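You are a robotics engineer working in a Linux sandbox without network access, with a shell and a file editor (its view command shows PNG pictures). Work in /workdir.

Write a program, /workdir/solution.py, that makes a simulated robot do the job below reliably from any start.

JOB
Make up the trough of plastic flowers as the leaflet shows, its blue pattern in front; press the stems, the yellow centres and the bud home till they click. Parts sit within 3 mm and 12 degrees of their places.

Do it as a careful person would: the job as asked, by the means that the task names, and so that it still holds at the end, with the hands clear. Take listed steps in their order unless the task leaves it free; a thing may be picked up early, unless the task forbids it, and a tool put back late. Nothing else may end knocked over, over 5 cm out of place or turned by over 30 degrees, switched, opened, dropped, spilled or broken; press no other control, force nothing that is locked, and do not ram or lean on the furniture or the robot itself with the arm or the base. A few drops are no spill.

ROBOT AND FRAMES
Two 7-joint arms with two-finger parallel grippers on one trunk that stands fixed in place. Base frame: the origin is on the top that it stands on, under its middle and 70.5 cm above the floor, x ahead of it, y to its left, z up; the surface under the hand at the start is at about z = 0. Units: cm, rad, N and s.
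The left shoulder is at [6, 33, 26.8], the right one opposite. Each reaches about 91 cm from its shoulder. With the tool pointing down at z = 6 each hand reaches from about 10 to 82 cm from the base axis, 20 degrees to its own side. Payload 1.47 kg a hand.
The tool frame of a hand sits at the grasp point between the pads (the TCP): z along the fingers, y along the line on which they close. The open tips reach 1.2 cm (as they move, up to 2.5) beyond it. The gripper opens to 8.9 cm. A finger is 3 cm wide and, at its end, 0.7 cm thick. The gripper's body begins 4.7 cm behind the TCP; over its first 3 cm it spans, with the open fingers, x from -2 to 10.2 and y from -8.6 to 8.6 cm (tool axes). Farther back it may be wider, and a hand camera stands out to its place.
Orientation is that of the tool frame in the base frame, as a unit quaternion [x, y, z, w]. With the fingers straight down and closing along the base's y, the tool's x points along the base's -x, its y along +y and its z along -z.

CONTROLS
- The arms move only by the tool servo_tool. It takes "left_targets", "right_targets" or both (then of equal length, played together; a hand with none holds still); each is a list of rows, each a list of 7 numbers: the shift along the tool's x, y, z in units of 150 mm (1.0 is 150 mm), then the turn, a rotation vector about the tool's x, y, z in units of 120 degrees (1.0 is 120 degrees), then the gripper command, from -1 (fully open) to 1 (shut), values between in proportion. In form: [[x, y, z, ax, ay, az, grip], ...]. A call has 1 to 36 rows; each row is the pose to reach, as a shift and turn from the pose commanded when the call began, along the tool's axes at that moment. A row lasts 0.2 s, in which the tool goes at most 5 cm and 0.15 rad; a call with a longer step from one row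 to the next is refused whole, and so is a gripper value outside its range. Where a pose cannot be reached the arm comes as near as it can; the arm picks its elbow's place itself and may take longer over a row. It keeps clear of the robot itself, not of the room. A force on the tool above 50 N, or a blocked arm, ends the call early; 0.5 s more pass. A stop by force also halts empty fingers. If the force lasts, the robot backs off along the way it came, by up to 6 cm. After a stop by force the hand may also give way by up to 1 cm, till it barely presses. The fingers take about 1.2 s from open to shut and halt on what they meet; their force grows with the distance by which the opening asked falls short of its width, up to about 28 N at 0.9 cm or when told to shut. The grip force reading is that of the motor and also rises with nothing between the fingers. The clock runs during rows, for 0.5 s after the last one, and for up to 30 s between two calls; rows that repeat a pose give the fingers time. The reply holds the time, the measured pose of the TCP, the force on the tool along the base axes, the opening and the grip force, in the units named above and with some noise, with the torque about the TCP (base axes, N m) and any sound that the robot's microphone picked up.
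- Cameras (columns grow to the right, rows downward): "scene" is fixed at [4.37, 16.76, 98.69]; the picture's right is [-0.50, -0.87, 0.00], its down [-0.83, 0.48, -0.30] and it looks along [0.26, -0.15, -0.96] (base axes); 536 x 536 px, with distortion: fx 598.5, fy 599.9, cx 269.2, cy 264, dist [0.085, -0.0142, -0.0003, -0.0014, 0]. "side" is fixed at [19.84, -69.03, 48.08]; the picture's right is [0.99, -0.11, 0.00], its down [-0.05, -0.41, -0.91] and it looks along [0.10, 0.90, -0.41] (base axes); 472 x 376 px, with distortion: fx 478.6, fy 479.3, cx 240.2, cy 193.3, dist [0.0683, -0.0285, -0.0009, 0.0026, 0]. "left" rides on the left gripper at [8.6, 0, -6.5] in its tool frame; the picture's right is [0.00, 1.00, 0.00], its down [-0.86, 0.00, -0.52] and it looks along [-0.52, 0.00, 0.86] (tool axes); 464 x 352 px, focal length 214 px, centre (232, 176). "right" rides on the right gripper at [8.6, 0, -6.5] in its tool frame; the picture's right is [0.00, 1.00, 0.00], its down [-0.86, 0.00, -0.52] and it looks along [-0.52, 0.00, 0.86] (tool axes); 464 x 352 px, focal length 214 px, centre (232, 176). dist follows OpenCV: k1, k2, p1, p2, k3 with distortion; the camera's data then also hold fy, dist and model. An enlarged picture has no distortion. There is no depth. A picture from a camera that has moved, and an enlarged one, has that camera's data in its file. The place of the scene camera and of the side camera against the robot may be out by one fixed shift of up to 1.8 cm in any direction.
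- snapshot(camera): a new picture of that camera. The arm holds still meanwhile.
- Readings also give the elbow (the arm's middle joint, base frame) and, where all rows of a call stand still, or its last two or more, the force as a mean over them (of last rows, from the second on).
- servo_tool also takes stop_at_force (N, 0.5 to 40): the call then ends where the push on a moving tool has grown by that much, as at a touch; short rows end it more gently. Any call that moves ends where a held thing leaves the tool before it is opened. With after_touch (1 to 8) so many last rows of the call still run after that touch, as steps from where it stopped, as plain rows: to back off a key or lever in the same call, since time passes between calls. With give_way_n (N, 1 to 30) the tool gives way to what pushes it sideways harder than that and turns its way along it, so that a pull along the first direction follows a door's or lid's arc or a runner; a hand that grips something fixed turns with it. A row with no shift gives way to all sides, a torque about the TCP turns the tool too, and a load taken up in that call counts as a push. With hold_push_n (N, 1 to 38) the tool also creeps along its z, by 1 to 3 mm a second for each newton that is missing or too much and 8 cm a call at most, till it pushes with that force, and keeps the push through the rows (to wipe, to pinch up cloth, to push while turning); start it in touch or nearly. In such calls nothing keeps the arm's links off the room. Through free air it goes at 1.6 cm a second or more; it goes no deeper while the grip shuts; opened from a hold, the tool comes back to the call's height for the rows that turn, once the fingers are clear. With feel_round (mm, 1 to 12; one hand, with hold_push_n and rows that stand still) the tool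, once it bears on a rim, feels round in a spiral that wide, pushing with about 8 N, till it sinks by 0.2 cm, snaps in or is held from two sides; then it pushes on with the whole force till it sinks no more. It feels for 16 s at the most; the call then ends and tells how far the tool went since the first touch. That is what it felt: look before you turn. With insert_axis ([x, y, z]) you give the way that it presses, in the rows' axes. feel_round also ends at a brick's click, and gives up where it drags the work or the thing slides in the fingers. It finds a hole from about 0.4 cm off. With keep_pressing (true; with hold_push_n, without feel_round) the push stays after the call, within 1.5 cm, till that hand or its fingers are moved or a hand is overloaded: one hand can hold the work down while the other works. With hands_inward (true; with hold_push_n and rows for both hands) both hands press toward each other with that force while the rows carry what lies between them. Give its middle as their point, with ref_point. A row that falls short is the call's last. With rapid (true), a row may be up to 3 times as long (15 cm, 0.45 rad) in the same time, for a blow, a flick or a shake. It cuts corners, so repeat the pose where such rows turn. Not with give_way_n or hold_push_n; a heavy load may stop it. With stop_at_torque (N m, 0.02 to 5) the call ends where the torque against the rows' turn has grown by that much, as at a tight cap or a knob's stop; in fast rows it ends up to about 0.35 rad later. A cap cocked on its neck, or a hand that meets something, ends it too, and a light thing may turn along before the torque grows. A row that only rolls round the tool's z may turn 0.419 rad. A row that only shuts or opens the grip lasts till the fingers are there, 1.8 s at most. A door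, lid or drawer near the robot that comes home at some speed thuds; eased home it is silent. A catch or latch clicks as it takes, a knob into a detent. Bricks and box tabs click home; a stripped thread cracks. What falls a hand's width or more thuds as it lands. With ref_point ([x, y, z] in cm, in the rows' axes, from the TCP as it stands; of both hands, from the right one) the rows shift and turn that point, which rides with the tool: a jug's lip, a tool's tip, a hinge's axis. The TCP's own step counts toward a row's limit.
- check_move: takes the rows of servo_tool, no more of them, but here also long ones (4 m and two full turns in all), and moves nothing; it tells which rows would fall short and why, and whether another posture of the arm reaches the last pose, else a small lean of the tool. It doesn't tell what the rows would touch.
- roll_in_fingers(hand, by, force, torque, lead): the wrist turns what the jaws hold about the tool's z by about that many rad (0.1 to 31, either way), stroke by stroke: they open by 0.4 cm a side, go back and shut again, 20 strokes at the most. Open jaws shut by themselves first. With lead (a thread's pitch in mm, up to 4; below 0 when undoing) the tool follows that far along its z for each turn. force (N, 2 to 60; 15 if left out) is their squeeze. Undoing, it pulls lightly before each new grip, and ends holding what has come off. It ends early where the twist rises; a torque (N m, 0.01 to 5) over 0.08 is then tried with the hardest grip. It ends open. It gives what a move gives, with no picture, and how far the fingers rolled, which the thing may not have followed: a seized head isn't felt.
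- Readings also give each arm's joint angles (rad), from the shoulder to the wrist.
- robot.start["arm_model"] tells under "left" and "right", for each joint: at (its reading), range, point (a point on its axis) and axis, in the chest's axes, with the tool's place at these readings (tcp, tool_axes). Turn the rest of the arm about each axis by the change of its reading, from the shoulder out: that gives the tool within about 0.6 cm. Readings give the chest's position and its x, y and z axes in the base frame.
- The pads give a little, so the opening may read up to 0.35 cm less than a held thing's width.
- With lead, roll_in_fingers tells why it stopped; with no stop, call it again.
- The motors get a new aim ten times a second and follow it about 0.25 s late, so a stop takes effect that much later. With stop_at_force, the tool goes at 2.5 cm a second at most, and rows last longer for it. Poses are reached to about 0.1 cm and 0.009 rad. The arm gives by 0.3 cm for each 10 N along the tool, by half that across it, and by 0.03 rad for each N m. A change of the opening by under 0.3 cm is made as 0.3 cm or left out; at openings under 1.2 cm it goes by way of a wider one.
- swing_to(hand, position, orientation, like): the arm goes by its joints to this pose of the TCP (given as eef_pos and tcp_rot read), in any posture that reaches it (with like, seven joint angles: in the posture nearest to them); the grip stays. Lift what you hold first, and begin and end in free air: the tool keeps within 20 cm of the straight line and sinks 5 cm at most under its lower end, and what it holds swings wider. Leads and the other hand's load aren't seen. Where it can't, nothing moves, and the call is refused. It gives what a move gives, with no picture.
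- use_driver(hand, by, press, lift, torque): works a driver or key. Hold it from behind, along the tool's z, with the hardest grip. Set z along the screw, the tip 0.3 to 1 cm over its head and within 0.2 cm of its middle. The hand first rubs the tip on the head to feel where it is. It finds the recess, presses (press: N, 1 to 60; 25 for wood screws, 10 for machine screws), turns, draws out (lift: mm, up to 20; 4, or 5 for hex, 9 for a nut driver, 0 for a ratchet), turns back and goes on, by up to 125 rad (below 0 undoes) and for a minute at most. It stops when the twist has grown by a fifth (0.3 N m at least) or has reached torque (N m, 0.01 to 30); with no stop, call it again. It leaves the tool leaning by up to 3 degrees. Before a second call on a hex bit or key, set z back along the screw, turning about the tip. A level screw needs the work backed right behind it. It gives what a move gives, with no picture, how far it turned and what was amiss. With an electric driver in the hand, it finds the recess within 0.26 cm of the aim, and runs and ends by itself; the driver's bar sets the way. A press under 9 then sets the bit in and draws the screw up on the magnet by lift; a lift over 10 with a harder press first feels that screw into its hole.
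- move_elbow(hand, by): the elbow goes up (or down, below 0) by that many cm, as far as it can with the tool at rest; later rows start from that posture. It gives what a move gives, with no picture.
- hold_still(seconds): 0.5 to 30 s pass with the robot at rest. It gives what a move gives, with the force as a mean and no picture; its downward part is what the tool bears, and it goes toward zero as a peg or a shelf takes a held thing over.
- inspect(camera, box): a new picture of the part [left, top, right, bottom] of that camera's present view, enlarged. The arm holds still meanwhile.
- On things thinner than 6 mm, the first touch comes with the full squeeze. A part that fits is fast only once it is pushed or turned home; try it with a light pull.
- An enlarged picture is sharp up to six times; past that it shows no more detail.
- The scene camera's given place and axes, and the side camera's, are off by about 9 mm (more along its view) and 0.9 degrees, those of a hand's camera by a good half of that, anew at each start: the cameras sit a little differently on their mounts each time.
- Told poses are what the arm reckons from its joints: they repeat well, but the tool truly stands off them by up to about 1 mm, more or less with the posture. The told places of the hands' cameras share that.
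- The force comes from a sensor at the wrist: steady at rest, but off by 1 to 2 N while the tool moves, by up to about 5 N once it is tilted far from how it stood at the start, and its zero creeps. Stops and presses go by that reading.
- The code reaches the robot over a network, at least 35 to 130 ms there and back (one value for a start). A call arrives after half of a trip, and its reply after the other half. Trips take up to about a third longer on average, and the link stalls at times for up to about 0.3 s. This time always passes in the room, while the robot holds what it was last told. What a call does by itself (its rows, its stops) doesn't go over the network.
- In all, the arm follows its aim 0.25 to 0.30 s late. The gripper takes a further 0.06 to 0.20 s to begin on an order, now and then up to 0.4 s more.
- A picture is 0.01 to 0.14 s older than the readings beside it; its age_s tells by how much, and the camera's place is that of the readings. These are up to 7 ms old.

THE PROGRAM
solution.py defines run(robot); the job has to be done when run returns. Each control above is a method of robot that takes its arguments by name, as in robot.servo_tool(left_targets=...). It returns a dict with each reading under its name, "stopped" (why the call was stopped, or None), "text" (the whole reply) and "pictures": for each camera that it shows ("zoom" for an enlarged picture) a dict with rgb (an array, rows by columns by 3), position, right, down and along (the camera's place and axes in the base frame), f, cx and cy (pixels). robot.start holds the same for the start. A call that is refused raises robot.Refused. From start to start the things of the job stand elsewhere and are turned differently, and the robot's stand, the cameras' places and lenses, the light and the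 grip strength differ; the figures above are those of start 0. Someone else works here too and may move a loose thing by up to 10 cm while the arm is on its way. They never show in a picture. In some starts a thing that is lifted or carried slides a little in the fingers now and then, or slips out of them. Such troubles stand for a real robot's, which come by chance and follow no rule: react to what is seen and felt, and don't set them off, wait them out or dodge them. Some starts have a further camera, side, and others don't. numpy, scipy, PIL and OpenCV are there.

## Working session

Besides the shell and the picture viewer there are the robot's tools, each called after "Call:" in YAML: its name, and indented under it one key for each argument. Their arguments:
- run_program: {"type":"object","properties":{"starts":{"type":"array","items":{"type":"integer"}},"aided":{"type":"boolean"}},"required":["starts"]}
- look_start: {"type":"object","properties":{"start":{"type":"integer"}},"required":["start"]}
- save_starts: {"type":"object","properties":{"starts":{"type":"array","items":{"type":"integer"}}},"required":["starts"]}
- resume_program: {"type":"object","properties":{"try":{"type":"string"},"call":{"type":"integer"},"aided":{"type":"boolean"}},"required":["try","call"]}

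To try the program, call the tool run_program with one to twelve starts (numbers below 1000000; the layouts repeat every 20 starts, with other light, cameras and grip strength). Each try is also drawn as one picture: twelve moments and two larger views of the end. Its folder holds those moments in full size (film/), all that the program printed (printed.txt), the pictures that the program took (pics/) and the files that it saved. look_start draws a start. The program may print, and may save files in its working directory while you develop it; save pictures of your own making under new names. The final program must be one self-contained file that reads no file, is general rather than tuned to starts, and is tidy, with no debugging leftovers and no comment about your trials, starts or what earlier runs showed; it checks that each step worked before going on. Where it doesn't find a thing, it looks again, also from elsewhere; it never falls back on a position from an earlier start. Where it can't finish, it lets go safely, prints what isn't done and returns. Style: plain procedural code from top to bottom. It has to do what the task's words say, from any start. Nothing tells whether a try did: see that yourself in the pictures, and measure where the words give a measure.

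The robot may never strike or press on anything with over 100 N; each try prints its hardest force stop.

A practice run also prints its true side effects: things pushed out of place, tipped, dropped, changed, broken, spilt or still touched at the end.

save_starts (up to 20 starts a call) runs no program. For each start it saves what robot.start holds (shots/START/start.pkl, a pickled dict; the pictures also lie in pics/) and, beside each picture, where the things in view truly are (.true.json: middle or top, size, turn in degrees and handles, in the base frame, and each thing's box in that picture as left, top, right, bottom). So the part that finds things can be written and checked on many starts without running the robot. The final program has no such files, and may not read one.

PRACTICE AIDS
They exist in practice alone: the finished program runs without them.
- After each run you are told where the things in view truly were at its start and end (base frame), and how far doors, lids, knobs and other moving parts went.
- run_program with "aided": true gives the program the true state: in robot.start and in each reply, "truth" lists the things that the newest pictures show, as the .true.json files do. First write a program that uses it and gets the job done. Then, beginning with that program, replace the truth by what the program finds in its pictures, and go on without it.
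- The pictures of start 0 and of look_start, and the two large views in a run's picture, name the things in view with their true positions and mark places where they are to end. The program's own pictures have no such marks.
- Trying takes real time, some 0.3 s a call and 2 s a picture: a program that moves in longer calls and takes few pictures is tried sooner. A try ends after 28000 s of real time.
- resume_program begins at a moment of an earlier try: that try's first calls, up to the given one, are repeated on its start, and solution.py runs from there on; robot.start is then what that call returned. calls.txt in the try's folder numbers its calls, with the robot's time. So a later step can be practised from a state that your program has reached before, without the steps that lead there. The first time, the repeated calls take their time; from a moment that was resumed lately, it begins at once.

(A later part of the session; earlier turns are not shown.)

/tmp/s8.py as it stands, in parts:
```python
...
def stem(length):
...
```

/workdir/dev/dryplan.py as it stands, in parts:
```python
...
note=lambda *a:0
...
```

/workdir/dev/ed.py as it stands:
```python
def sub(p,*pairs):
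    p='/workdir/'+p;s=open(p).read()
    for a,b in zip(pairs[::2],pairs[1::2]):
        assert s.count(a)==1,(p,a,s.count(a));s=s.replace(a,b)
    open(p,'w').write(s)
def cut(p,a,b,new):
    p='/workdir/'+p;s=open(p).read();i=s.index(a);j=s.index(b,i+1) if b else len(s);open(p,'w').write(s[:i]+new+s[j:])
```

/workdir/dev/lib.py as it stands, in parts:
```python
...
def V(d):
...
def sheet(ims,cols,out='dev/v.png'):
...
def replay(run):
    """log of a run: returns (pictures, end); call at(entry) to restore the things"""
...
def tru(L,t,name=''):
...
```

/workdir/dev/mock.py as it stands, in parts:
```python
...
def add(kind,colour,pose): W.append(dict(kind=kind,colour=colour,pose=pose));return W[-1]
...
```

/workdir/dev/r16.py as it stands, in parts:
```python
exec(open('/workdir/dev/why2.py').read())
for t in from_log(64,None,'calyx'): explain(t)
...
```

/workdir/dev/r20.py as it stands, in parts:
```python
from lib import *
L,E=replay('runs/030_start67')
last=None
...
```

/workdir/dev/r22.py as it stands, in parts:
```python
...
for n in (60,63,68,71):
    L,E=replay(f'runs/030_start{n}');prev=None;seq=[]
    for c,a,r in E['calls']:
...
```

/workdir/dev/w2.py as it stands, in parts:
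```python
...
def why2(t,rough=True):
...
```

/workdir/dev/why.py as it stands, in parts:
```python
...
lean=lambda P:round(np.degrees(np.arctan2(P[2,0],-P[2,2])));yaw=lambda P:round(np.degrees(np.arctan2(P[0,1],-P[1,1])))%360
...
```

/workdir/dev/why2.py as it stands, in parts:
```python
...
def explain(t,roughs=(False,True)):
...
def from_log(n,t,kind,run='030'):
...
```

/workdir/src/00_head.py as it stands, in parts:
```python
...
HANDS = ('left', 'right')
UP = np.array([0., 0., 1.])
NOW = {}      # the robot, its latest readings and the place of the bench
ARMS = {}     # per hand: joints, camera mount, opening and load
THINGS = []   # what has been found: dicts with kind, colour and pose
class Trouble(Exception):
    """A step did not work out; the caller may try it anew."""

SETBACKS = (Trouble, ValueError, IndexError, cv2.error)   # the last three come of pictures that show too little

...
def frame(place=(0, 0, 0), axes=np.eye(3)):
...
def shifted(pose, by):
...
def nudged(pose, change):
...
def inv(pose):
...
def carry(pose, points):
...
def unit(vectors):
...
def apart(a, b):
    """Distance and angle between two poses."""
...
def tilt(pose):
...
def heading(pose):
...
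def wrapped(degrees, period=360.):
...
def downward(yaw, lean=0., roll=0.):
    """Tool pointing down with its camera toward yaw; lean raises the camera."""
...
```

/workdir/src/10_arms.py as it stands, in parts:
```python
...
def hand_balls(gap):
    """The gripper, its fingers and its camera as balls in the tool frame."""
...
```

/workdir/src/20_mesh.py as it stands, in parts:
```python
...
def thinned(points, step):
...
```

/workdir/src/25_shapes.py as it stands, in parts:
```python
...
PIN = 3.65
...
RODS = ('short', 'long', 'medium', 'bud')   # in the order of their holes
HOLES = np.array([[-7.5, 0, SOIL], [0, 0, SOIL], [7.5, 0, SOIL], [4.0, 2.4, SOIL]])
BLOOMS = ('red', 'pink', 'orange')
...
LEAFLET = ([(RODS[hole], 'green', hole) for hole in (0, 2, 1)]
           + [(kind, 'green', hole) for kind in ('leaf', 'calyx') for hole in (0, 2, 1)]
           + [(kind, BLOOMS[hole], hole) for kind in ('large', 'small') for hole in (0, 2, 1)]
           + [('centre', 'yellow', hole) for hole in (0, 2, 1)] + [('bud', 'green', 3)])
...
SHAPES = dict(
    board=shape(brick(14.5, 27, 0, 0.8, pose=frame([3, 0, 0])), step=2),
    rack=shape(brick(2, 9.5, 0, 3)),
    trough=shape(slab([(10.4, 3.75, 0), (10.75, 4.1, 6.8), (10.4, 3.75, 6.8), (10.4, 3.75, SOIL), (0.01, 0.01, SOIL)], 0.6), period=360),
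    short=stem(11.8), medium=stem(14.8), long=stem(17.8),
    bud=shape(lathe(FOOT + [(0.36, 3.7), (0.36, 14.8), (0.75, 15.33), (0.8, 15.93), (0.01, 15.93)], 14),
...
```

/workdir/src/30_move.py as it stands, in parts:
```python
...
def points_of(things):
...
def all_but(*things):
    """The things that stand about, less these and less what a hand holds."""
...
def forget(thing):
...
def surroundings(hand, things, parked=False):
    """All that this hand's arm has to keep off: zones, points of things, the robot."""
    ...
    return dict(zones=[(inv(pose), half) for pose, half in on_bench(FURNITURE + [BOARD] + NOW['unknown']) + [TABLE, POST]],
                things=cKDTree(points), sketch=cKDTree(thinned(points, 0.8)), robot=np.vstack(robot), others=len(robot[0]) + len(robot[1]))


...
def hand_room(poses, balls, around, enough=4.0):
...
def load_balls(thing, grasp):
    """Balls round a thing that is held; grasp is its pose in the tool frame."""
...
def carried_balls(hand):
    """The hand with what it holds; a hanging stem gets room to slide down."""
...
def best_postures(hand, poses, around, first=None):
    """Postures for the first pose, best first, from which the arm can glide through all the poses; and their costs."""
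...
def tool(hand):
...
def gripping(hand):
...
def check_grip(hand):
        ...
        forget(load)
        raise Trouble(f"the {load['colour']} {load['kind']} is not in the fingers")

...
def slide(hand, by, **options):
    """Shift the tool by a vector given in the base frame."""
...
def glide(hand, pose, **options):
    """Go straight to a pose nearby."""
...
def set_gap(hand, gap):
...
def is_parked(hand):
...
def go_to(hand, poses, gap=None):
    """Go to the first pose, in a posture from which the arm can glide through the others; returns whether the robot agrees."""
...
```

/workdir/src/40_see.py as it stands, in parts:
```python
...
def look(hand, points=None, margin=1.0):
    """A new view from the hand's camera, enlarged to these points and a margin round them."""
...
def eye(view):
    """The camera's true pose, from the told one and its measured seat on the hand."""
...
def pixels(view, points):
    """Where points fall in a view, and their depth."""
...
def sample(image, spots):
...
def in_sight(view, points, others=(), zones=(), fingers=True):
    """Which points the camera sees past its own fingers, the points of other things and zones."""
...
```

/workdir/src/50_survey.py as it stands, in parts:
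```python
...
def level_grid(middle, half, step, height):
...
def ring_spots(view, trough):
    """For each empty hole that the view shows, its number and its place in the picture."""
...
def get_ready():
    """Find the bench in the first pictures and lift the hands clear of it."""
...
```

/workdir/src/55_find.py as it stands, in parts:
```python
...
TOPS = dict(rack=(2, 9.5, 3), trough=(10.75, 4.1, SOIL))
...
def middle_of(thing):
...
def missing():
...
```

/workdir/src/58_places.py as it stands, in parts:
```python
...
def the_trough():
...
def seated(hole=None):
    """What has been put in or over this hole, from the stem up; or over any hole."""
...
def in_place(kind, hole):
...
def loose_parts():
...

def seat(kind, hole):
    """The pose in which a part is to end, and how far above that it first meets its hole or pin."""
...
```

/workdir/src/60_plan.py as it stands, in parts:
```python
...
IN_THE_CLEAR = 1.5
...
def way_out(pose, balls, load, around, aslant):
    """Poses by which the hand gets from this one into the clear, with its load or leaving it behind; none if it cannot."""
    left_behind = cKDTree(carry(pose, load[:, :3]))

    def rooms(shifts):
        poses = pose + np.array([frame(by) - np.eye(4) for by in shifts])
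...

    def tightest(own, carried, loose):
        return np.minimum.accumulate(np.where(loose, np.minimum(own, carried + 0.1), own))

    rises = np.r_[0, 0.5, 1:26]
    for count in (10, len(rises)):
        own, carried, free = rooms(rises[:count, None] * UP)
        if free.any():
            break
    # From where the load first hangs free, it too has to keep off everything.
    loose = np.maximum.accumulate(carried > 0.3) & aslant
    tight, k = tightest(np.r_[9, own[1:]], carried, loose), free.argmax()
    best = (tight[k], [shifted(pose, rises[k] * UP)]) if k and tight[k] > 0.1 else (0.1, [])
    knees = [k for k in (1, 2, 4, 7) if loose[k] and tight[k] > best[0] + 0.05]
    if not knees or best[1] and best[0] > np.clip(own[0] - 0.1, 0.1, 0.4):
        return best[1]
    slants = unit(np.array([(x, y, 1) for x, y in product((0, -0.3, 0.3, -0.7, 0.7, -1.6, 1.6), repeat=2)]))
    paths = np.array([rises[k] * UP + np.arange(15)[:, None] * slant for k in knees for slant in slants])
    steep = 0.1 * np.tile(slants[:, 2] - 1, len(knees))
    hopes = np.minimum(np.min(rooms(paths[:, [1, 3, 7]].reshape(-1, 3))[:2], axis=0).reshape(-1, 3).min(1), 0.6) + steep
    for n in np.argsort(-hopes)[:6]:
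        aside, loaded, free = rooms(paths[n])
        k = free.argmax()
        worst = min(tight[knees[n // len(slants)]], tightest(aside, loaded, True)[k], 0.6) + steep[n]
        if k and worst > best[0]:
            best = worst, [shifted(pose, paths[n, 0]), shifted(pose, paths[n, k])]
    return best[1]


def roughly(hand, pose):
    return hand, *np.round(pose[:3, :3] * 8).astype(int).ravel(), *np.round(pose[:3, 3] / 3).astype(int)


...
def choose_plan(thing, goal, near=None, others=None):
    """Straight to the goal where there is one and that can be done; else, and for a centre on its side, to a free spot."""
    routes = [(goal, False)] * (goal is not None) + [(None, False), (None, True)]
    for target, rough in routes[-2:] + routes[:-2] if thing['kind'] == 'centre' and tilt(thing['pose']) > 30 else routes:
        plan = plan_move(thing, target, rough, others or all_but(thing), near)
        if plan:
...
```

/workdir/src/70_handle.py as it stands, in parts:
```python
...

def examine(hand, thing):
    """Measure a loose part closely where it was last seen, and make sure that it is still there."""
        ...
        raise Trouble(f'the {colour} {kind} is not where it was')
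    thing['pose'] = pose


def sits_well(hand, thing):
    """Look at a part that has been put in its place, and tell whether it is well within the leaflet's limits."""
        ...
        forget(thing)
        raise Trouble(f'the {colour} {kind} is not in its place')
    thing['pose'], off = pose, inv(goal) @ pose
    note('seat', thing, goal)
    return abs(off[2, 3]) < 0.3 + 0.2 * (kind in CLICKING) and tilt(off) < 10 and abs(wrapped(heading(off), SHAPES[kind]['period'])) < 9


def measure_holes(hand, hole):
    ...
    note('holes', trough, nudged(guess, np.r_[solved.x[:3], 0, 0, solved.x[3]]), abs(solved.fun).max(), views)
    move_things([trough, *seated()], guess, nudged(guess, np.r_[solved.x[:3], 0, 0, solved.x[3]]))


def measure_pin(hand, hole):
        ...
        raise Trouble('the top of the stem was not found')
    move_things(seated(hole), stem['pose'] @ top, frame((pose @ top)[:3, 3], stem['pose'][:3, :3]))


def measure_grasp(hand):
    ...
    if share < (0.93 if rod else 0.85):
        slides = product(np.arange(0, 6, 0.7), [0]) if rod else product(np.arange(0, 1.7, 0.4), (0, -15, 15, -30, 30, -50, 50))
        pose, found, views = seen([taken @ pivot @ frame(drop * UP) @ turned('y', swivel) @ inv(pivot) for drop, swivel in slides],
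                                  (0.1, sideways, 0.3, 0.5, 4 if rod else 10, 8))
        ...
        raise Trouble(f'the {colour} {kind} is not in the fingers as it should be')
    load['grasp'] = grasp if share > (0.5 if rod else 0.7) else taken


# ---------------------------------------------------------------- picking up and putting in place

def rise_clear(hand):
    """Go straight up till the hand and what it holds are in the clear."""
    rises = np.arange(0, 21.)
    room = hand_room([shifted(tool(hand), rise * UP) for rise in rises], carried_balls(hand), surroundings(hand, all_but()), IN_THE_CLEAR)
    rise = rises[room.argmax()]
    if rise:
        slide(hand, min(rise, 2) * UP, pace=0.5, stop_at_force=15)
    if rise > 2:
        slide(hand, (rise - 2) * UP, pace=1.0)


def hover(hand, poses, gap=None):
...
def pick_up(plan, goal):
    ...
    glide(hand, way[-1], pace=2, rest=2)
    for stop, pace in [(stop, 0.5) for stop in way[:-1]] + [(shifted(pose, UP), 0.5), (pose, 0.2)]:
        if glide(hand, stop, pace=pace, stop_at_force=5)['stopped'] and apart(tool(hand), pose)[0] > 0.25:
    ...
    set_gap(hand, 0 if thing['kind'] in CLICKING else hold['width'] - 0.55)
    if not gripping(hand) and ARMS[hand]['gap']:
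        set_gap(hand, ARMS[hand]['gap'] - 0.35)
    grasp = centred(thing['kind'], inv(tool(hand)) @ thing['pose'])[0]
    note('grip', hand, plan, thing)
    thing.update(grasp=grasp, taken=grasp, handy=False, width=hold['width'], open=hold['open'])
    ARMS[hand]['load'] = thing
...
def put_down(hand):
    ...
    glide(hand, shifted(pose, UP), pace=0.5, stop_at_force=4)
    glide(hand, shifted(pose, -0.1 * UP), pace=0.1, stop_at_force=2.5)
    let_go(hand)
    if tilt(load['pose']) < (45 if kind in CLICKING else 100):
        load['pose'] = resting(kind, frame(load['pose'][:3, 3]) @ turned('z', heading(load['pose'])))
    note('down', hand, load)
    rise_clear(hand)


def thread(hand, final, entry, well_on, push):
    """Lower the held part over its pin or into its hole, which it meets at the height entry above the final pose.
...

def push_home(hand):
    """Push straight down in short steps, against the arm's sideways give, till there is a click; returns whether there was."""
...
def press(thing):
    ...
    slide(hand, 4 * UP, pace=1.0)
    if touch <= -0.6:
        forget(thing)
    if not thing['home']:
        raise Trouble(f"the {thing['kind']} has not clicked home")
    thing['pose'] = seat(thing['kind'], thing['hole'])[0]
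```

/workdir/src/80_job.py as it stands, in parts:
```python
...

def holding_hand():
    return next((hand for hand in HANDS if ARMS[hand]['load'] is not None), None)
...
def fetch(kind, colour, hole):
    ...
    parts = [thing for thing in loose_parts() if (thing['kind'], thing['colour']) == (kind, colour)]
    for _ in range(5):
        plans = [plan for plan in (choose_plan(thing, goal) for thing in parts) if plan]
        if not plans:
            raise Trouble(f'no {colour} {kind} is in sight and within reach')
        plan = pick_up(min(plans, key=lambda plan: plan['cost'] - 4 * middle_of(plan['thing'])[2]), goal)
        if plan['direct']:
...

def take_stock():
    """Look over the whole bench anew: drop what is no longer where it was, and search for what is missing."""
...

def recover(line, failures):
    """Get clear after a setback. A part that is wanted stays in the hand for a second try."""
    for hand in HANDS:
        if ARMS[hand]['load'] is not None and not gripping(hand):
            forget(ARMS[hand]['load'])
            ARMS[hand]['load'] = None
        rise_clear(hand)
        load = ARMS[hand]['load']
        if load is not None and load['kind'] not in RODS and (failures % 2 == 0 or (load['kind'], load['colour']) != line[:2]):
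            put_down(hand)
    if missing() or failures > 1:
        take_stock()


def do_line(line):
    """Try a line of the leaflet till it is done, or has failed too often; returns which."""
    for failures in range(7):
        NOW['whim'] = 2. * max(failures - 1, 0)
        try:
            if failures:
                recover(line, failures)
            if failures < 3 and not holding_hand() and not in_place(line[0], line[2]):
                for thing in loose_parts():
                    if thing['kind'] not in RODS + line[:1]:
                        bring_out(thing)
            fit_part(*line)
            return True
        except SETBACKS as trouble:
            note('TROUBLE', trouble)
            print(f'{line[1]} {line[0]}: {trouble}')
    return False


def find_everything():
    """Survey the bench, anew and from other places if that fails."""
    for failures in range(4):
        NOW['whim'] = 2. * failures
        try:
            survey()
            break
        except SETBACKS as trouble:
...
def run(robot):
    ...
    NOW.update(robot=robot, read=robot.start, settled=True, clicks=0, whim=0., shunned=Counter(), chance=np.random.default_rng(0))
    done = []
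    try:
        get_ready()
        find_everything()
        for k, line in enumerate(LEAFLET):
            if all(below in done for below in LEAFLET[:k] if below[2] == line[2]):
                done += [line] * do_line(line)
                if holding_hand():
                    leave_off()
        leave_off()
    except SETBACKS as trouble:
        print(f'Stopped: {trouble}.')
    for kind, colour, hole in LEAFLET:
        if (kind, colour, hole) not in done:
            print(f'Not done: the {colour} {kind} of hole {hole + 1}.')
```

```bash
cd /workdir; cat > /tmp/e2.py <<'EOF'
exec(open('dev/ed.py').read())
sub('src/00_head.py',
'''SETBACKS = (''','''class Lost(Trouble):
    """A part has got away, and may have brushed others as it fell."""


SETBACKS = (''')
sub('src/30_move.py',
'''raise Trouble(f"the {load['colour']} {load['kind']} is not in the fingers")''','''raise Lost(f"the {load['colour']} {load['kind']} is not in the fingers")''')
sub('src/58_places.py',
'''def seat(kind, hole):''','''def in_trough(thing):
    return (abs(carry(inv(the_trough()['pose']), middle_of(thing))[:2]) < np.add(TOPS['trough'][:2], 0.5)).all()


def doubt_flowers():
    """Something may have brushed the flowers: the top part of each is to be looked at again, unless it has clicked home."""
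    for hole in range(len(BLOOMS)):
        for thing in seated(hole)[-1:]:
            thing['done'] = thing['home']


def seat(kind, hole):''')
sub('src/60_plan.py',
'''    """Straight to the goal where there is one and that can be done; else, and for a centre on its side, to a free spot."""
    routes = [(goal, False)] * (goal is not None) + [(None, False), (None, True)]
    for target, rough in routes[-2:] + routes[:-2] if thing['kind'] == 'centre' and tilt(thing['pose']) > 30 else routes:
''','''    """Straight to the goal where there is one and that can be done; else to a free spot.

    So goes, too, a centre that lies on its side, and a part that is taken from among the flowers.
    """
    routes = [(goal, False)] * (goal is not None) + [(None, False), (None, True)]
    roundabout = thing['kind'] == 'centre' and tilt(thing['pose']) > 30 or thing['kind'] not in RODS and in_trough(thing)
    for target, rough in routes[-2:] + routes[:-2] if roundabout else routes:
''')
sub('src/70_handle.py',
'''def examine(hand, thing):''','''def go_over(thing):
    """Bring a hand to hang near a thing, from where its camera can look at it; returns the hand."""
    middle, choices = middle_of(thing), []
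    inward = unit((NOW['bench'][:3, 3] - middle) * [1, 1, 0])
    arounds = {hand: surroundings(hand, all_but(), parked=True) for hand in HANDS}
    for hand, (aside, rise), yaw in product(HANDS, ((0, 8), (5, 8), (0, 14), (9, 12), (10, 22)), range(0, 360, 30)):
        pose = shifted(downward(yaw), middle + aside * inward + rise * UP)
        if hand_room([pose], carried_balls(hand), arounds[hand])[0] > IN_THE_CLEAR:
            cost = min([99, *best_postures(hand, [pose], arounds[hand])[1]]) + NOW['chance'].uniform(0, NOW['whim'])
            choices.append((cost + (aside + rise) / 2 + 3 * is_parked(hand), hand, pose))
    for _, hand, pose in sorted(choices, key=lambda choice: choice[0])[:3]:
        if go_to(hand, [pose], None if ARMS[hand]['load'] else 6):
            return hand
    raise Trouble(f"no hand can get over the {thing['colour']} {thing['kind']}")


def examine(hand, thing):''',
'''    thing['pose'] = pose


def sits_well''','''    thing.update(pose=pose, examined=True)


def sits_well''',
'''        raise Trouble(f'the {colour} {kind} is not in its place')
    thing['pose'], off = pose, inv(goal) @ pose
    note('seat', thing, goal)
    return abs(off[2, 3]) < 0.3 + 0.2 * (kind in CLICKING) and tilt(off) < 10 and abs(wrapped(heading(off), SHAPES[kind]['period'])) < 9
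''','''        raise Lost(f'the {colour} {kind} is not in its place')
    off = inv(goal) @ pose
    note('seat', dict(thing, pose=pose), goal)
    well = abs(off[2, 3]) < 0.3 + 0.2 * (kind in CLICKING) and tilt(off) < 10 and abs(wrapped(heading(off), SHAPES[kind]['period'])) < 9
    thing['pose'] = goal if well else pose
    return well
''',
'''guess, nudged(guess, np.r_[solved.x[:3], 0, 0, solved.x[3]]))
''','''guess, nudged(guess, np.r_[solved.x[:2], 0, 0, 0, solved.x[3]]))
''',
'''    move_things(seated(hole), stem['pose'] @ top, frame((pose @ top)[:3, 3], stem['pose'][:3, :3]))
''','''    move_things(seated(hole), np.eye(4), frame(((pose - stem['pose']) @ top)[:3, 3] * [1, 1, 0]))
''',
'''        slides = product(np.arange(0, 6, 0.7), [0]) if rod else product(np.arange(0, 1.7, 0.4), (0, -15, 15, -30, 30, -50, 50))
''','''        slides = product(np.arange(-1.4, 6, 0.7), (0, -7, 7)) if rod else product(np.arange(0, 1.7, 0.4), (0, -15, 15, -30, 30, -50, 50))
''',
'''    load['grasp'] = grasp if share > (0.5 if rod else 0.7) else taken
''','''    load['grasp'] = grasp if share > (0.5 if rod else 0.7) else taken


def measure_foot(hand, hole):
    """See a held stem and its hole from one place, just over it, so that the camera's errors are the same for both."""
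    measure_grasp(hand)
    trough = the_trough()
    ring = carry(trough['pose'], HOLES[hole])
    view = look(hand, ring[None], 2.8)
    for k, spot in ring_spots(view, trough['pose']):
        ray = eye(view)[:3, :3] @ np.r_[(spot - view['centre']) / view['f'], 1]
        seen = eye(view)[:3, 3] + ray * (ring[2] - eye(view)[2, 3]) / ray[2]
        if k == hole and np.linalg.norm(seen - ring) < 0.8:
            note('ring', seen - ring)
            move_things([trough, *seated()], frame(ring), frame(seen))
''',
'''[(shifted(pose, UP), 0.5), (pose, 0.2)]:''','''[(shifted(pose, min(1, way[0][2, 3] - pose[2, 3]) * UP), 0.5), (pose, 0.2)]:''',
'''    if not gripping(hand) and ARMS[hand]['gap']:
        set_gap(hand, ARMS[hand]['gap'] - 0.35)
''','''    for firm in (4, 2):
        if NOW['read'][hand + '_grasp_force'] <= firm and ARMS[hand]['gap']:
            set_gap(hand, ARMS[hand]['gap'] - 0.35)
    if in_trough(thing):
        doubt_flowers()
''',
"thing.update(grasp=grasp, taken=grasp, handy=False, width","thing.update(grasp=grasp, taken=grasp, handy=False, examined=False, width",
'''    glide(hand, shifted(pose, -0.1 * UP), pace=0.1, stop_at_force=2.5)
    let_go(hand)
''','''    glide(hand, shifted(pose, -0.1 * UP), pace=0.1, stop_at_force=2.5)
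    check_grip(hand)
    if tool(hand)[2, 3] - pose[2, 3] > 0.7:
        raise Trouble(f'something is in the way where the {kind} was to be put down')
    let_go(hand)
''')
cut('src/70_handle.py','def thread(','def push_home(',
'''def thread(hand, final, entry, pokes):
    """Lower the held part over its pin or into its hole, which it meets at the height entry above the final pose.

    Where it catches, it is lifted a little and tried again slightly aside. Returns whether it is so far on that it finds its own way.
    """
    kind, along = ARMS[hand]['load']['kind'], unit(np.cross(final[:3, 1], UP))
    height, well_on = entry + 0.5, entry - (PIN + 0.9 if kind == 'leaf' else 1.0)
    for a, b in pokes:
        aim = shifted(final, (0.14 if height > entry else 0.07) * (a * along + b * np.cross(along, UP)))
        glide(hand, shifted(aim, height * UP), pace=0.5, stop_at_force=5, rest=2)
        for depth, pace, push in ((max(height - 1.3, 0), 0.1, 4.5 if kind in CLICKING else 3), (0, 0.25, 7 if kind in CLICKING else 3)):
            if tool(hand)[2, 3] - final[2, 3] > depth + 0.1 and glide(hand, shifted(aim, depth * UP), pace=pace, stop_at_force=push)['stopped']:
                break
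        left = tool(hand)[2, 3] - final[2, 3]
        note('thread', hand, (a, b), left, entry, aim)
        if left < min(0.35, entry - 0.4) or max(left, height - 0.5) < well_on or not gripping(hand):
            return True
        height = left + 0.5
        slide(hand, 0.5 * UP)
    return False


''')
sub('src/70_handle.py',
'''    if touch <= -0.6:
        forget(thing)
''','''    if touch <= -0.6:
        forget(thing)
        raise Lost(f"the {thing['kind']} is not in its place")
''')
cut('src/80_job.py','def holding_hand','def take_stock',
'''# Where to try a part that does not go on: steps aside from its aim.
POKES = ((0, 0), (1, 0), (-1, 0), (0, 1), (0, -1), (1, 1), (-1, -1), (1, -1), (-1, 1), (2, 0), (-2, 0))
MOST_FAILURES = 7


def holding_hand():
    return next((hand for hand in HANDS if ARMS[hand]['load'] is not None), None)


def line_up(hand, hole):
    """Bring the held part in line with its seat; returns the tool's final pose, and how far above that the part meets its hole or pin."""
    load = ARMS[hand]['load']
    goal, entry = seat(load['kind'], hole)
    options = seating_stances(load, goal, surroundings(hand, all_but()), GRIPS[load['kind']][4] + 0.3)
    options = [(cost + apart(pose, tool(hand))[1] / 3, pose) for cost, pose in options if apart(pose, tool(hand))[1] < 25]
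    if not options:
        raise Trouble(f"the {load['kind']} has turned in the fingers")
    final = min(options, key=lambda option: option[0])[1]
    entry -= (final @ load['grasp'])[2, 3] - goal[2, 3]
    glide(hand, shifted(final, max(tool(hand)[2, 3] - final[2, 3], entry + 1.2) * UP), pace=1.0)
    return final, entry


def put_on(hand, hole):
    """Put what the hand holds in its seat and let go. A stem swivels where it catches, so it is aimed anew for each try."""
    load = ARMS[hand]['load']
    kind = load['kind']
    carry_over(hand, seating_stances(load, seat(kind, hole)[0], surroundings(hand, all_but()), GRIPS[kind][4] + 0.3))
    (measure_holes if kind in RODS else measure_pin)(hand, hole)
    measure_grasp(hand)
    final, entry = line_up(hand, hole)
    clicks = NOW['clicks']
    for pokes in [[poke] for poke in POKES[:1] + POKES[:5]] if kind in RODS else [POKES]:
        if kind in RODS:
            glide(hand, shifted(final, (entry + AIMING) * UP), pace=0.5, stop_at_force=5)
            measure_foot(hand, hole)
            final, entry = line_up(hand, hole)
        if thread(hand, final, entry, pokes):
            break
    else:
        raise Trouble(f'the {kind} does not go on')
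    let_go(hand)
    load.update(hole=hole, pose=seat(kind, hole)[0], presses=0, home=kind in CLICKING and NOW['clicks'] > clicks, done=False)
    rise_clear(hand)


def plans_for(parts, goal):
    """Plans to bring each of these parts toward the goal. If there are none, the parts are looked at closely first."""
    plans = [plan for plan in (choose_plan(thing, goal) for thing in parts) if plan]
    for thing in parts:
        if not plans and not thing.get('examined'):
            thing['examined'] = True
            examine(go_over(thing), thing)
            plans = [plan for plan in [choose_plan(thing, goal)] if plan]
    return plans


def fetch(kind, colour, hole):
    """Pick up such a part and return the hand; or, if no hold suits the part's seat, put it on a free spot for a better one."""
    goal = seat(kind, hole)[0]
    plans = plans_for([thing for thing in loose_parts() if (thing['kind'], thing['colour']) == (kind, colour)], goal)
    if not plans:
        raise Trouble(f'no {colour} {kind} is in sight and within reach')
    # A part that lies high is in the way, and goes first.
    plan = pick_up(min(plans, key=lambda plan: plan['cost'] - 4 * middle_of(plan['thing'])[2]), goal)
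    if not plan['direct']:
        put_down(plan['hand'])
    return holding_hand()


def bring_out(thing):
    """Move a part to a free spot while that can be done: a centre, to stand it up; any part that the flowers would put out of reach."""
    turn = max(k for k, line in enumerate(LEAFLET) if line[0] == thing['kind'])
    gone = [kind for kind, _, _ in LEAFLET[:turn] if kind != thing['kind']]
    while not thing.get('handy') and thing.setdefault('moves', 0) < 4:
        then = [other for other in all_but(thing) if 'hole' in other or other['kind'] not in gone] + still_to_come(LEAFLET[:turn])
        thing['handy'] = (thing['kind'] != 'centre' or tilt(thing['pose']) < 30) and bool(choose_plan(thing, None, others=then))
        plans = [] if thing['handy'] else plans_for([thing], None)
        if not plans:
            return
        thing['moves'] += 1
        hand = pick_up(plans[0], None)['hand']
        put_down(hand)
        examine(hand, thing)


def fit_part(kind, colour, hole):
    """Do one line of the leaflet, or what is left of it. A part that sits badly counts as loose again, if a hand can get it."""
    hand = None
    if not in_place(kind, hole):
        hand = holding_hand() or fetch(kind, colour, hole)
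        if not hand:
            return
        put_on(hand, hole)
    thing = in_place(kind, hole)
    if kind not in RODS and not sits_well(hand or go_over(thing), thing):
        if choose_plan(thing, None):
            del thing['hole']
            raise Trouble(f'the {colour} {kind} does not sit as it should')
        print(f'The {colour} {kind} of hole {hole + 1} may not sit as it should, and no hand can get at it.')
    if kind in CLICKING and not thing['home']:
        press(thing)
    thing['done'] = True


''')
cut('src/80_job.py','def recover','def find_everything',
'''def recover(line, failures):
    """Get clear after a setback and look the bench over. A part that is wanted stays in the hand for a second try."""
    for hand in HANDS:
        with suppress(Lost):
            check_grip(hand)
        rise_clear(hand)
    load = ARMS[holding_hand()]['load'] if holding_hand() else None
    keep = load and (load['kind'], load['colour']) == line[:2] and not in_place(line[0], line[2]) and (load['kind'] in RODS or failures % 2)
    if not keep or failures > 2:
        take_stock()
    if load and not keep:
        put_down(holding_hand())
    if failures > 2 and line[:2] in missing() and line[0] not in RODS:
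        THINGS.append(dict(kind=line[0], colour=line[1], hole=line[2], pose=seat(line[0], line[2])[0], presses=0, home=False, done=False))


def is_done(line):
    thing = in_place(line[0], line[2])
    return bool(thing and thing['done'])


def next_line(failures):
    """The first line of the leaflet that is not done, has not failed too often and has all that is under it done."""
    for k, line in enumerate(LEAFLET):
        if not is_done(line) and failures[line] < MOST_FAILURES and all(is_done(below) for below in LEAFLET[:k] if below[2] == line[2]):
            return line
    return None


def follow_leaflet():
    """Work through the lines; after a setback, recover and take up the first line that is not done."""
    failures, rounds, upset = Counter(), Counter(), False
    while line := next_line(failures):
        rounds[line] += 1
        NOW['whim'] = 2. * max(failures[line] - 1, rounds[line] / 2 - 2, 0)
        try:
            if upset:
                recover(line, failures[line])
            upset = False
            if failures[line] < 3 and not holding_hand() and not in_place(line[0], line[2]):
                for thing in loose_parts():
                    if thing['kind'] not in RODS + line[:1]:
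                        bring_out(thing)
            if next_line(failures) == line:
                fit_part(*line)
        except SETBACKS as trouble:
            note('TROUBLE', trouble)
            print(f'{line[1]} {line[0]}: {trouble}')
            failures[line] += 1
            upset = True
            if isinstance(trouble, Lost):
                doubt_flowers()
        failures[line] += rounds[line] > 2 * MOST_FAILURES


''')
sub('src/80_job.py',
'''    done = []
    try:
        get_ready()
        find_everything()
        for k, line in enumerate(LEAFLET):
            if all(below in done for below in LEAFLET[:k] if below[2] == line[2]):
                done += [line] * do_line(line)
                if holding_hand():
                    leave_off()
        leave_off()
''','''    try:
        get_ready()
        find_everything()
        follow_leaflet()
        leave_off()
''',
"if (kind, colour, hole) not in done:","if not is_done((kind, colour, hole)):")
EOF
python /tmp/e2.py; sed -n '/^def find_everything/,$p' src/80_job.py | head -5; cat dev/dryplan.py; wc -l dev/mock.py
```

```text
def find_everything():
    """Survey the bench, anew and from other places if that fails."""
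    for failures in range(4):
        NOW['whim'] = 2. * failures
        try:
"""plan all 19 moves on the mock's true world: dryplan.py starts..."""
exec(open('/workdir/dev/why.py').read())
note=lambda *a:0
def pick_up(p,goal):
    global txt,last
    last=p;h=p['hold'];P=p['put'][0]@h['grasp'];p['thing']['handy']=False
    if p['cost']>22+15*(not p['direct']) or not p['direct'] or os.environ.get('ALL'): txt+=f" {p['thing']['kind'][:3]}:{p['hand'][0]}{p['cost']:.0f}/{lean(p['way'][0])}{'s'*(len(p['way'])>2)}>{lean(p['put'][0])}"+('' if p['direct'] else f'T{tilt(P):.0f}')
    return p
def put_down(hand):
    t=last['thing'];P=last['put'][0]@last['hold']['grasp'];t['pose']=resting(t['kind'],frame(P[:3,3])@turned('z',heading(P))) if tilt(P)<(40 if t['kind']=='centre' else 95) else P
examine=lambda *a:0
for n in map(int,sys.argv[1:]):
    world(n);txt='';t0=time.time()
    for j,(kind,colour,hole) in enumerate(LEAFLET):
        k=len(txt)
        for t in loose_parts():
            if t['kind'] not in RODS+(kind,): bring_out(t)
        try: fetch(kind,colour,hole);t=last['thing']
        except Trouble:
            t=[t for t in loose_parts() if (t['kind'],t['colour'])==(kind,colour)][0];txt+=f" NONE-{kind}{(middle_of(t)-B[:3,3]).round(0)}T{tilt(t['pose']):.0f}"
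        if len(txt)>k: txt+=f'@{j}'
        t.update(pose=seat(kind,hole)[0],hole=hole)
    print(n,f'{time.time()-t0:.0f}s',txt,flush=True)
166 dev/mock.py
```

```bash
cd /workdir; cat > /tmp/e3.py <<'EOF'
exec(open('dev/ed.py').read())
sub('src/70_handle.py',
"        if left < min(0.35, entry - 0.4) or max(left, height - 0.5) < well_on or not gripping(hand):",
"        if left < np.clip(entry - 0.4, 0.15, 0.35) or (left if kind in RODS else max(left, height - 0.5)) < well_on or not gripping(hand):")
cut('src/80_job.py','def put_on','def plans_for',
'''def lower_on(hand, hole):
    """Measure the part and its hole or pin, and thread it. A stem swivels where it catches, so it is aimed anew for each try."""
    kind = ARMS[hand]['load']['kind']
    (measure_holes if kind in RODS else measure_pin)(hand, hole)
    measure_grasp(hand)
    final, entry = line_up(hand, hole)
    for pokes in [[poke] for poke in POKES[:1] + POKES[:5]] if kind in RODS else [POKES]:
        if kind in RODS:
            glide(hand, shifted(final, (entry + AIMING) * UP), pace=0.5, stop_at_force=5)
            measure_foot(hand, hole)
            final, entry = line_up(hand, hole)
        if thread(hand, final, entry, pokes):
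            return
    raise Trouble(f'the {kind} does not go on')


def put_on(hand, hole):
    """Put what the hand holds in its seat and let go. A part that slips out over its seat is looked for there first."""
    load = ARMS[hand]['load']
    kind = load['kind']
    carry_over(hand, seating_stances(load, seat(kind, hole)[0], surroundings(hand, all_but()), GRIPS[kind][4] + 0.3))
    clicks = NOW['clicks']
    try:
        lower_on(hand, hole)
        let_go(hand)
    except Lost:
        THINGS.append(load)
    load.update(hole=hole, pose=seat(kind, hole)[0], presses=0, home=kind in CLICKING and NOW['clicks'] > clicks, done=False)
    rise_clear(hand)


''')
sub('src/80_job.py',
'''    if failures > 2 and line[:2] in missing() and line[0] not in RODS:
        THINGS.append(dict(kind=line[0], colour=line[1], hole=line[2], pose=seat(line[0], line[2])[0], presses=0, home=False, done=False))
''','')
sub('dev/dryplan.py',
"        try: fetch(kind,colour,hole);t=last['thing']\n",
"        try:\n            for _ in range(5):\n                fetch(kind,colour,hole);t=last['thing']\n                if last['direct']: break\n",
"examine=lambda *a:0\n","examine=lambda *a:0;go_over=lambda t:0;holding_hand=lambda:0\n")
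EOF
python /tmp/e3.py; export OMP_NUM_THREADS=1 OPENBLAS_NUM_THREADS=1; cat dev/why.py; cat > dev/r23.py <<'EOF'
exec(open('/workdir/dev/why2.py').read())
def show(p):
    print(None if not p else (p['hand'],round(p['cost']),lean(p['way'][0]),yaw(p['way'][0]),[ (w[:3,3]-p['way'][0][:3,3]).round(1).tolist() for w in p['way'][1:]],'put',lean(p['put'][0]),p['direct'],round(tilt(p['put'][0]@p['hold']['grasp']))))
t=[x for x in from_log(67,1213,'calyx') if in_trough(x)][0];t['pose']=replay('runs/030_start67')[1]['views'][[v['time']>1211 for v in replay('runs/030_start67')[1]['views']].index(True)]['pose']
t0=time.time();show(choose_plan(t,seat('calyx',2)[0]));print(time.time()-t0)
for n,tt,kind in ((61,2300,'centre'),(69,1500,'calyx'),(65,2500,'centre'),(64,3000,'calyx')):
    L,E=replay(f'runs/030_start{n}');print(n,tru(L,tt,kind));
    for x in from_log(n,None,kind): print('   ',middle_of(x),round(tilt(x['pose'])),x['pose'][:3,2],NOW['bench'][:2,3])
EOF
python dev/r23.py
```

```text
exec(open('/workdir/dev/lib.py').read())
src=open('dev/mock.py').read();src=src[src.index("st=pickle.load"):src.index("def tris")].replace('ground(','ground0(')
lean=lambda P:round(np.degrees(np.arctan2(P[2,0],-P[2,2])));yaw=lambda P:round(np.degrees(np.arctan2(P[0,1],-P[1,1])))%360
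def world(n,upto=0):
    global W,B,TR
    N=n;setup(N);G=dict(globals(),N=n,rng=np.random.default_rng(N));exec(src,G);W,B,TR=G['W'],G['B'],G['TR'];THINGS[:]=W
    NOW.update(unknown=[],whim=0,shunned=Counter(),chance=np.random.default_rng(0));NOW['read']=dict(NOW['read'])
    if N==15: TR['pose']=B@frame([0,0,.8])@turned('z',-90)
    choose_parking()
    for hand in HANDS: NOW['read'][hand+'_joint angles']=ARMS[hand]['park']
    for kind,colour,hole in LEAFLET[:upto]:
        t=[t for t in THINGS if (t['kind'],t['colour'])==(kind,colour) and 'hole' not in t][0];t.update(pose=seat(kind,hole)[0],hole=hole)
def near(x,y): return min(W,key=lambda t:np.linalg.norm(middle_of(t)[:2]-B[:2,3]-[x,y]))
def why(t,pose=None,drop=None,mx=14):
    A={h:surroundings(h,all_but(t),parked=True) for h in HANDS};res={}
    for h in holds(t['kind']):
        for c,P in stances(h,t['pose'] if pose is None else pose,A['left'],drop):
            k=(lean(P),yaw(P))
            if k not in res or res[k][0]>c+h['cost']: res[k]=(c+h['cost'],h,P)
    out={}
    for k in sorted(res):
        c,h,P=res[k];s=''
        for hd in HANDS:
            n=len(postures(hd,P));b=best_postures(hd,[shifted(P,6*UP),P],A[hd])[1]
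            s+=f'{hd[0]}{b[0]:.0f}' if len(b) else hd[0].upper() if n else ''
        out.setdefault(k[0],[]).append(f"{k[1]}:{c:.0f}{s}{'' if approach(h,P,A['left']) is not None else '!'}")
    for k,v in out.items(): print('  lean',k,' '.join(v[:8]))
('left', 27, -30, 164, [[0.0, 0.0, 14.0]], 'put', -30, False, 0)
1.3762083053588867
61 (2273.5, [('yellow flower centre', [49.0, 27.8, 1.2], 114.0, 27)])
    [49.098 27.7    1.248] 26 [-0.33   0.291  0.898] [30.489 17.961]
69 (1487.5, [('green calyx', [30.5, 0.5, 16.3], -23.0, 1), ('green calyx', [35.6, -7.2, 2.3], -15.0, 53), ('green calyx', [30.5, 15.5, 13.3], -92.0, 0)])
    [35.703 -7.297  2.224] 53 [-0.774  0.192  0.603] [30.53   7.992]
65 (2470.9, [('yellow flower centre', [25.5, 15.5, 16.2], -73.0, 0)])
    [18.013  0.807  1.863] 147 [ 0.088 -0.531 -0.843] [25.369  8.114]
64 (2997.1, [('green calyx', [15.9, 30.6, 1.4], 174.0, 0), ('green calyx', [25.5, 15.5, 16.3], 126.0, 2), ('green calyx', [25.5, 30.5, 13.3], -17.0, 2)])
    [15.83  30.621  1.38 ] 0 [-0.001 -0.     1.   ] [25.394 22.979]
```

```bash
cd /workdir; export OMP_NUM_THREADS=1 OPENBLAS_NUM_THREADS=1; cat > dev/r23.py <<'EOF'
exec(open('/workdir/dev/why2.py').read())
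def show(p):
    print(None if not p else (p['hand'],round(p['cost']),lean(p['way'][0]),yaw(p['way'][0]),[ (w[:3,3]-p['way'][0][:3,3]).round(1).tolist() for w in p['way'][1:]],'put',lean(p['put'][0]),p['direct'],round(tilt(p['put'][0]@p['hold']['grasp']))))
t=[x for x in from_log(67,1224,'calyx') if in_trough(x)][0]
p=choose_plan(t,seat('calyx',2)[0]);show(p);A=surroundings('left',all_but(t),parked=True)
for B in (load_balls(p['hold'],p['hold']['grasp']),hand_balls(3.8)): print(hand_room([shifted(p['way'][0],r*UP) for r in np.r_[0,.5,1:8]],B,A,1.6))
for n,kind in ((61,'centre'),(69,'calyx'),(64,'calyx')):
    for x in from_log(n,None,kind): t0=time.time();show(choose_plan(x,None));print(time.time()-t0);explain(x)
EOF
python dev/r23.py | cut -c1-330
```

```text
('left', 29, -30, 163, [[0.0, 0.0, 14.0]], 'put', -30, False, 0)
[-0.066 -0.046 -0.065 -0.072 -0.025 -0.064 -0.011 -0.032 -0.047]
[0.277 0.578 0.584 0.718 0.725 0.724 0.726 0.828 0.884]
None
1.462937593460083
-- centre yellow [49.098 27.7    1.248] T 26 axis [-0.33   0.291  0.898] bench [30.489 17.961]
 rough False 0 stances
   left {} []
   right {} []
 rough True 0 stances
   left {} []
   right {} []
None
5.00237512588501
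-- calyx green [35.703 -7.297  2.224] T 53 axis [-0.774  0.192  0.603] bench [30.53   7.992]
 rough False 0 stances
   left {} []
   right {} []
 rough True 0 stances
   left {} []
   right {} []
None
16.525657176971436
-- calyx green [15.83  30.621  1.38 ] T 0 axis [-0.001 -0.     1.   ] bench [25.394 22.979]
 rough False 0 stances
   left {} []
   right {} []
 rough True 0 stances
   left {} []
   right {} []
```

```bash
cd /workdir; export OMP_NUM_THREADS=1 OPENBLAS_NUM_THREADS=1; cat > /tmp/e4.py <<'EOF'
exec(open('dev/ed.py').read())
cut('src/60_plan.py','    def tightest(','def roughly(',
'''    rises = np.r_[0, 0.5, 1:26]
    for count in (10, len(rises)):
        own, carried, free = rooms(rises[:count, None] * UP)
        if free.any():
            break
    if aslant:
        lifted = carry(pose, load[:, :3]) + rises[:count, None, None] * UP
        own = np.minimum(own, around['flowers'].query(lifted, distance_upper_bound=1)[0].min(1) - 0.1)
    tight, k = np.minimum.accumulate(np.r_[9, own[1:]]), free.argmax()
    best = (tight[k], [shifted(pose, rises[k] * UP)]) if k and tight[k] > 0.1 else (0.1, [])
    knees = [k for k in (1, 2, 4, 7) if aslant and tight[k] > best[0] + 0.05]
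    if not knees or best[1] and best[0] > np.clip(own[0] - 0.1, 0.1, 0.4):
        return best[1]
    slants = unit(np.array([(x, y, 1) for x, y in product((0, -0.3, 0.3, -0.7, 0.7, -1.6, 1.6), repeat=2)]))
    paths = np.array([rises[k] * UP + np.arange(15)[:, None] * slant for k in knees for slant in slants])
    limits = np.minimum(np.repeat(tight[knees], len(slants)), 0.6)
    steep = 0.1 * np.tile(slants[:, 2] - 1, len(knees))
    hopes = np.minimum(np.min(rooms(paths[:, [1, 3, 7]].reshape(-1, 3))[:2], axis=0).reshape(-1, 3).min(1), limits) + steep
    for n in np.argsort(-hopes)[:6]:
        aside, loaded, free = rooms(paths[n, 1:])
        k = free.argmax() + 1
        worst = min(limits[n], aside[:k].min(), loaded[:k].min()) + steep[n]
        if free.any() and worst > best[0]:
            best = worst, [shifted(pose, paths[n, 0]), shifted(pose, paths[n, k])]
    return best[1]


''')
sub('src/60_plan.py',
'''with its load or leaving it behind; none if it cannot."""''','''with its load or leaving it behind; none if it cannot.

    A loose part may be drawn out aslant, and is not to be lifted through what is on the stems.
    """''')
sub('src/30_move.py',
'''                things=cKDTree(points), sketch=cKDTree(thinned(points, 0.8)), robot=np.vstack(robot), others=len(robot[0]) + len(robot[1]))''',
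'''                things=cKDTree(points), sketch=cKDTree(thinned(points, 0.8)), robot=np.vstack(robot), others=len(robot[0]) + len(robot[1]),
                flowers=cKDTree(points_of([thing for thing in things if 'hole' in thing and thing['kind'] not in RODS])))''')
EOF
python /tmp/e4.py; sed -i '/^for n,kind in/,$d' dev/r23.py; python dev/r23.py | head -1; cat > dev/r24.py <<'EOF'
from lib import *
ims=[]
for n in (61,64,66,69):
    L,E=replay(f'runs/030_start{n}')
    vs=[V(d) for d in L[:26]]
    grid=carry(NOW['bench'],level_grid((20,2),(10,27),0.1,0))
    acc=[]
    for v in vs:
        u=pixels(v,grid)[0];ok=in_sight(v,grid)
        if ok.mean()>0.25: acc.append((ok.mean(),sample(v['smooth'],u)*ok[...,None]))
    acc=sorted(acc,key=lambda a:-a[0])[:2]
    for _,im in acc:
        im=np.ascontiguousarray(im[::-1,::-1,::-1].astype(np.uint8))
        for x in (17.5,19.35,25): im[int((30-x)*10),::4]=(0,0,255)
        ims.append(im)
sheet(ims,2)
EOF
python dev/r24.py
```

```text
NoneTraceback (most recent call last):
  File "/workdir/dev/r23.py", line 6, in <module>
    for B in (load_balls(p['hold'],p['hold']['grasp']),hand_balls(3.8)): print(hand_room([shifted(p['way'][0],r*UP) for r in np.r_[0,.5,1:8]],B,A,1.6))
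                         ~^^^^^^^^
TypeError: 'NoneType' object is not subscriptable
```

View /workdir/dev/v.png

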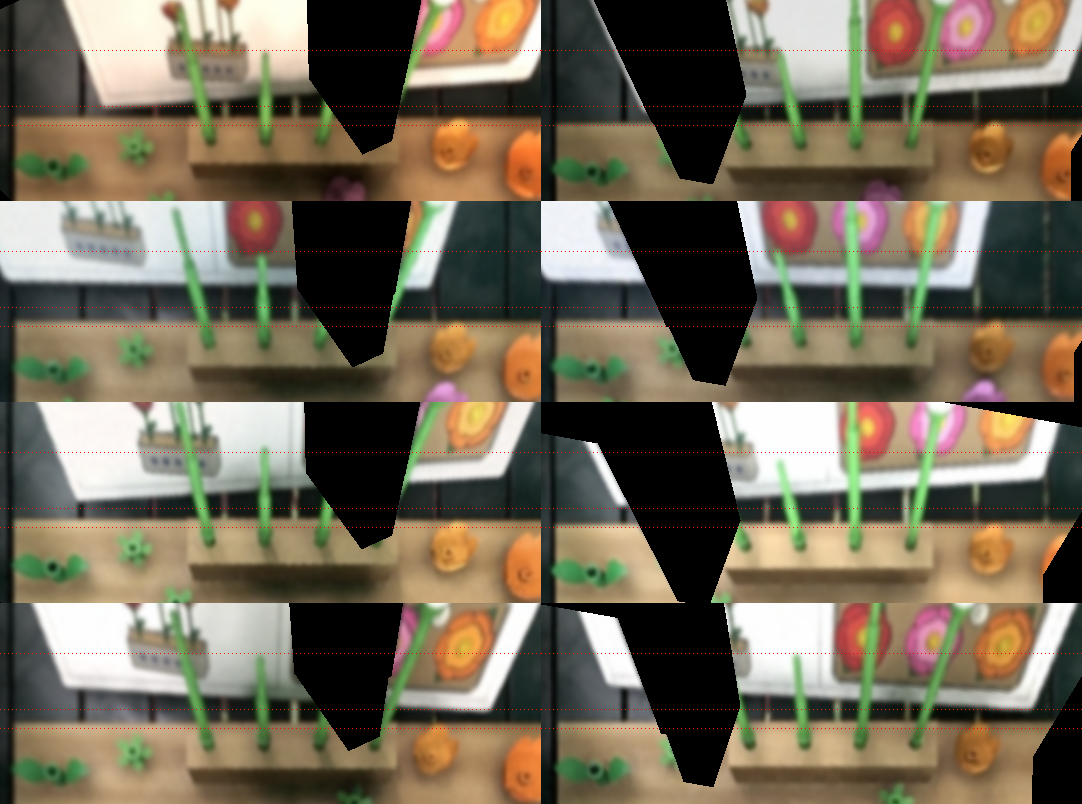

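```bash
cd /workdir; export OMP_NUM_THREADS=1 OPENBLAS_NUM_THREADS=1; cat > dev/r25.py <<'EOF'
exec(open('/workdir/dev/why2.py').read())
def tight(t,rough=True,top=6):
    A=surroundings('left',all_but(t),parked=True);A=dict(A,robot=A['robot'][A['others']:]);out=[]
    for h in holds(t['kind'],rough):
        T=t['pose']@twin_turns(t['kind'])@inv(h['grasp']);T=T[(T[:,2,2]<0.1)&(abs(T[:,2,1])<0.45)]
        if not len(T): continue
        sh=hand_balls(round(h['width']-0.3,1));B=np.vstack([hand_balls(round(h['open'],1)),sh[sh[:,2]>1.5]]);r=hand_room(T,B,A,0.8);k=r.argmax();out.append((r[k],T[k],B,h))
    for r,P,B,h in sorted(out,key=lambda o:-o[0])[:top]:
        X=carry(P,B[:,:3]);g=[(np.min(np.linalg.norm(np.maximum(abs(carry(i,X))-hf,0),axis=1)-B[:,3]),f'z{k}') for k,(i,hf) in enumerate(A['zones'])]
        g+=[(np.min(cKDTree(points_of([o])).query(X)[0]-B[:,3]),o['kind']) for o in all_but(t)]
        print(round(r,2),lean(P),yaw(P),'c',round(h['cost'],1),[(round(float(a),2),b) for a,b in sorted(g)[:3]])
if __name__=='__main__':
  for n,kind in ((61,'centre'),(69,'calyx')):
    for x in from_log(n,None,kind): tight(x)
  t=[x for x in from_log(67,1224,'calyx') if in_trough(x)][0];tight(t);explain(t)
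  print([(x['kind'],middle_of(x)) for x in THINGS if x['kind'] in('rack',)])
EOF
python dev/r25.py | cut -c1-250
```

```text
0.09 44 16 c 6.2 [(0.09, 'z5'), (0.33, 'trough'), (0.37, 'z6')]
0.04 1 196 c 6.2 [(0.04, 'z6'), (0.34, 'rack'), (0.79, 'z7')]
-0.04 44 16 c 3.4 [(-0.04, 'z5'), (0.15, 'z6'), (0.23, 'trough')]
-0.11 -37 212 c 6.2 [(-0.11, 'z5'), (0.07, 'z6'), (0.76, 'z7')]
-0.14 44 16 c 1.0 [(-0.14, 'z5'), (-0.03, 'z6'), (0.17, 'trough')]
-0.14 1 196 c 3.4 [(-0.14, 'z6'), (0.41, 'rack'), (0.61, 'z7')]
0.01 52 159 c 5.4 [(0.01, 'z6'), (0.06, 'small'), (0.44, 'large')]
-0.02 -37 345 c 3.4 [(-0.02, 'z6'), (0.0, 'small'), (0.79, 'z7')]
-0.03 37 165 c 3.4 [(-0.03, 'z6'), (0.03, 'small'), (0.78, 'z7')]
-0.03 66 170 c 3.4 [(-0.03, 'z6'), (0.01, 'small'), (0.1, 'centre')]
-0.03 51 168 c 3.4 [(-0.03, 'z6'), (0.03, 'small'), (0.72, 'large')]
-0.04 52 175 c 5.4 [(-0.04, 'z6'), (0.05, 'small'), (0.77, 'z7')]
0.47 45 163 c 6.2 [(0.47, 'medium'), (0.62, 'trough'), (0.66, 'leaf')]
0.44 45 151 c 8.2 [(0.44, 'medium'), (0.63, 'trough'), (0.79, 'leaf')]
0.43 76 346 c 11.2 [(0.43, 'trough'), (0.43, 'leaf'), (0.74, 'medium')]
0.39 76 341 c 11.2 [(0.39, 'leaf'), (0.54, 'trough'), (0.65, 'leaf')]
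0.38 75 343 c 3.4 [(0.38, 'trough'), (0.4, 'leaf'), (0.82, 'medium')]
0.37 75 151 c 8.2 [(0.37, 'leaf'), (0.43, 'bud'), (0.66, 'trough')]
-- calyx green [28.79   6.658  7.55 ] T 0 axis [-0.001  0.     1.   ] bench [30.535 13.024]
 rough False 11 stances
   left {'z8/L4': 3, 'no way out': 6, 'things/L5': 1, 'no glide': 1} [(0.0, 'z8/L4', 75.0, 343.0), (-0.1, 'things/L5', 45.0, 163.0), (-0.2, 'z8/L4', 60.0, 343.0), (-0.4, 'z8/L4', -60.0, 163.0)]
   right {'z8/L4': 6, 'no way out': 4, 'things/L5': 1} [(-0.0, 'z8/L4', -45.0, 163.0), (-0.1, 'things/L5', 45.0, 163.0), (-0.1, 'z8/L4', 45.0, 343.0), (-0.9, 'z8/L4', 90.0, 343.0), (-2.3, 'z8/L4', 75.0, 343.0)]
 rough True 40 stances
   left {'z8/L4': 9, 'no way out': 20, 'things/L5': 2, 'z8/L5': 4, 'no glide': 1, 'col/L4': 2, 'z8/L3': 1, 'z7/L4': 1} [(0.5, 'z8/L4', -61.0, 141.0), (0.4, 'z7/L4', 76.0, 334.0), (0.3, 'z8/L4', -60.0, 151.0), (0.3, 'z8/L4', 76.0, 341.0), (0.2, 'col/L
   right {'z8/L4': 14, 'no way out': 22, 'things/L5': 2, 'z8/L3': 1, 'z8/L5': 1} [(-0.0, 'z8/L4', -45.0, 163.0), (-0.1, 'things/L5', 45.0, 163.0), (-0.1, 'z8/L4', 45.0, 343.0), (-0.6, 'z8/L4', 76.0, 341.0), (-0.7, 'things/L5', 45.0, 175.0)]
[('rack', array([44.05 , 12.973,  2.3  ]))]
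```

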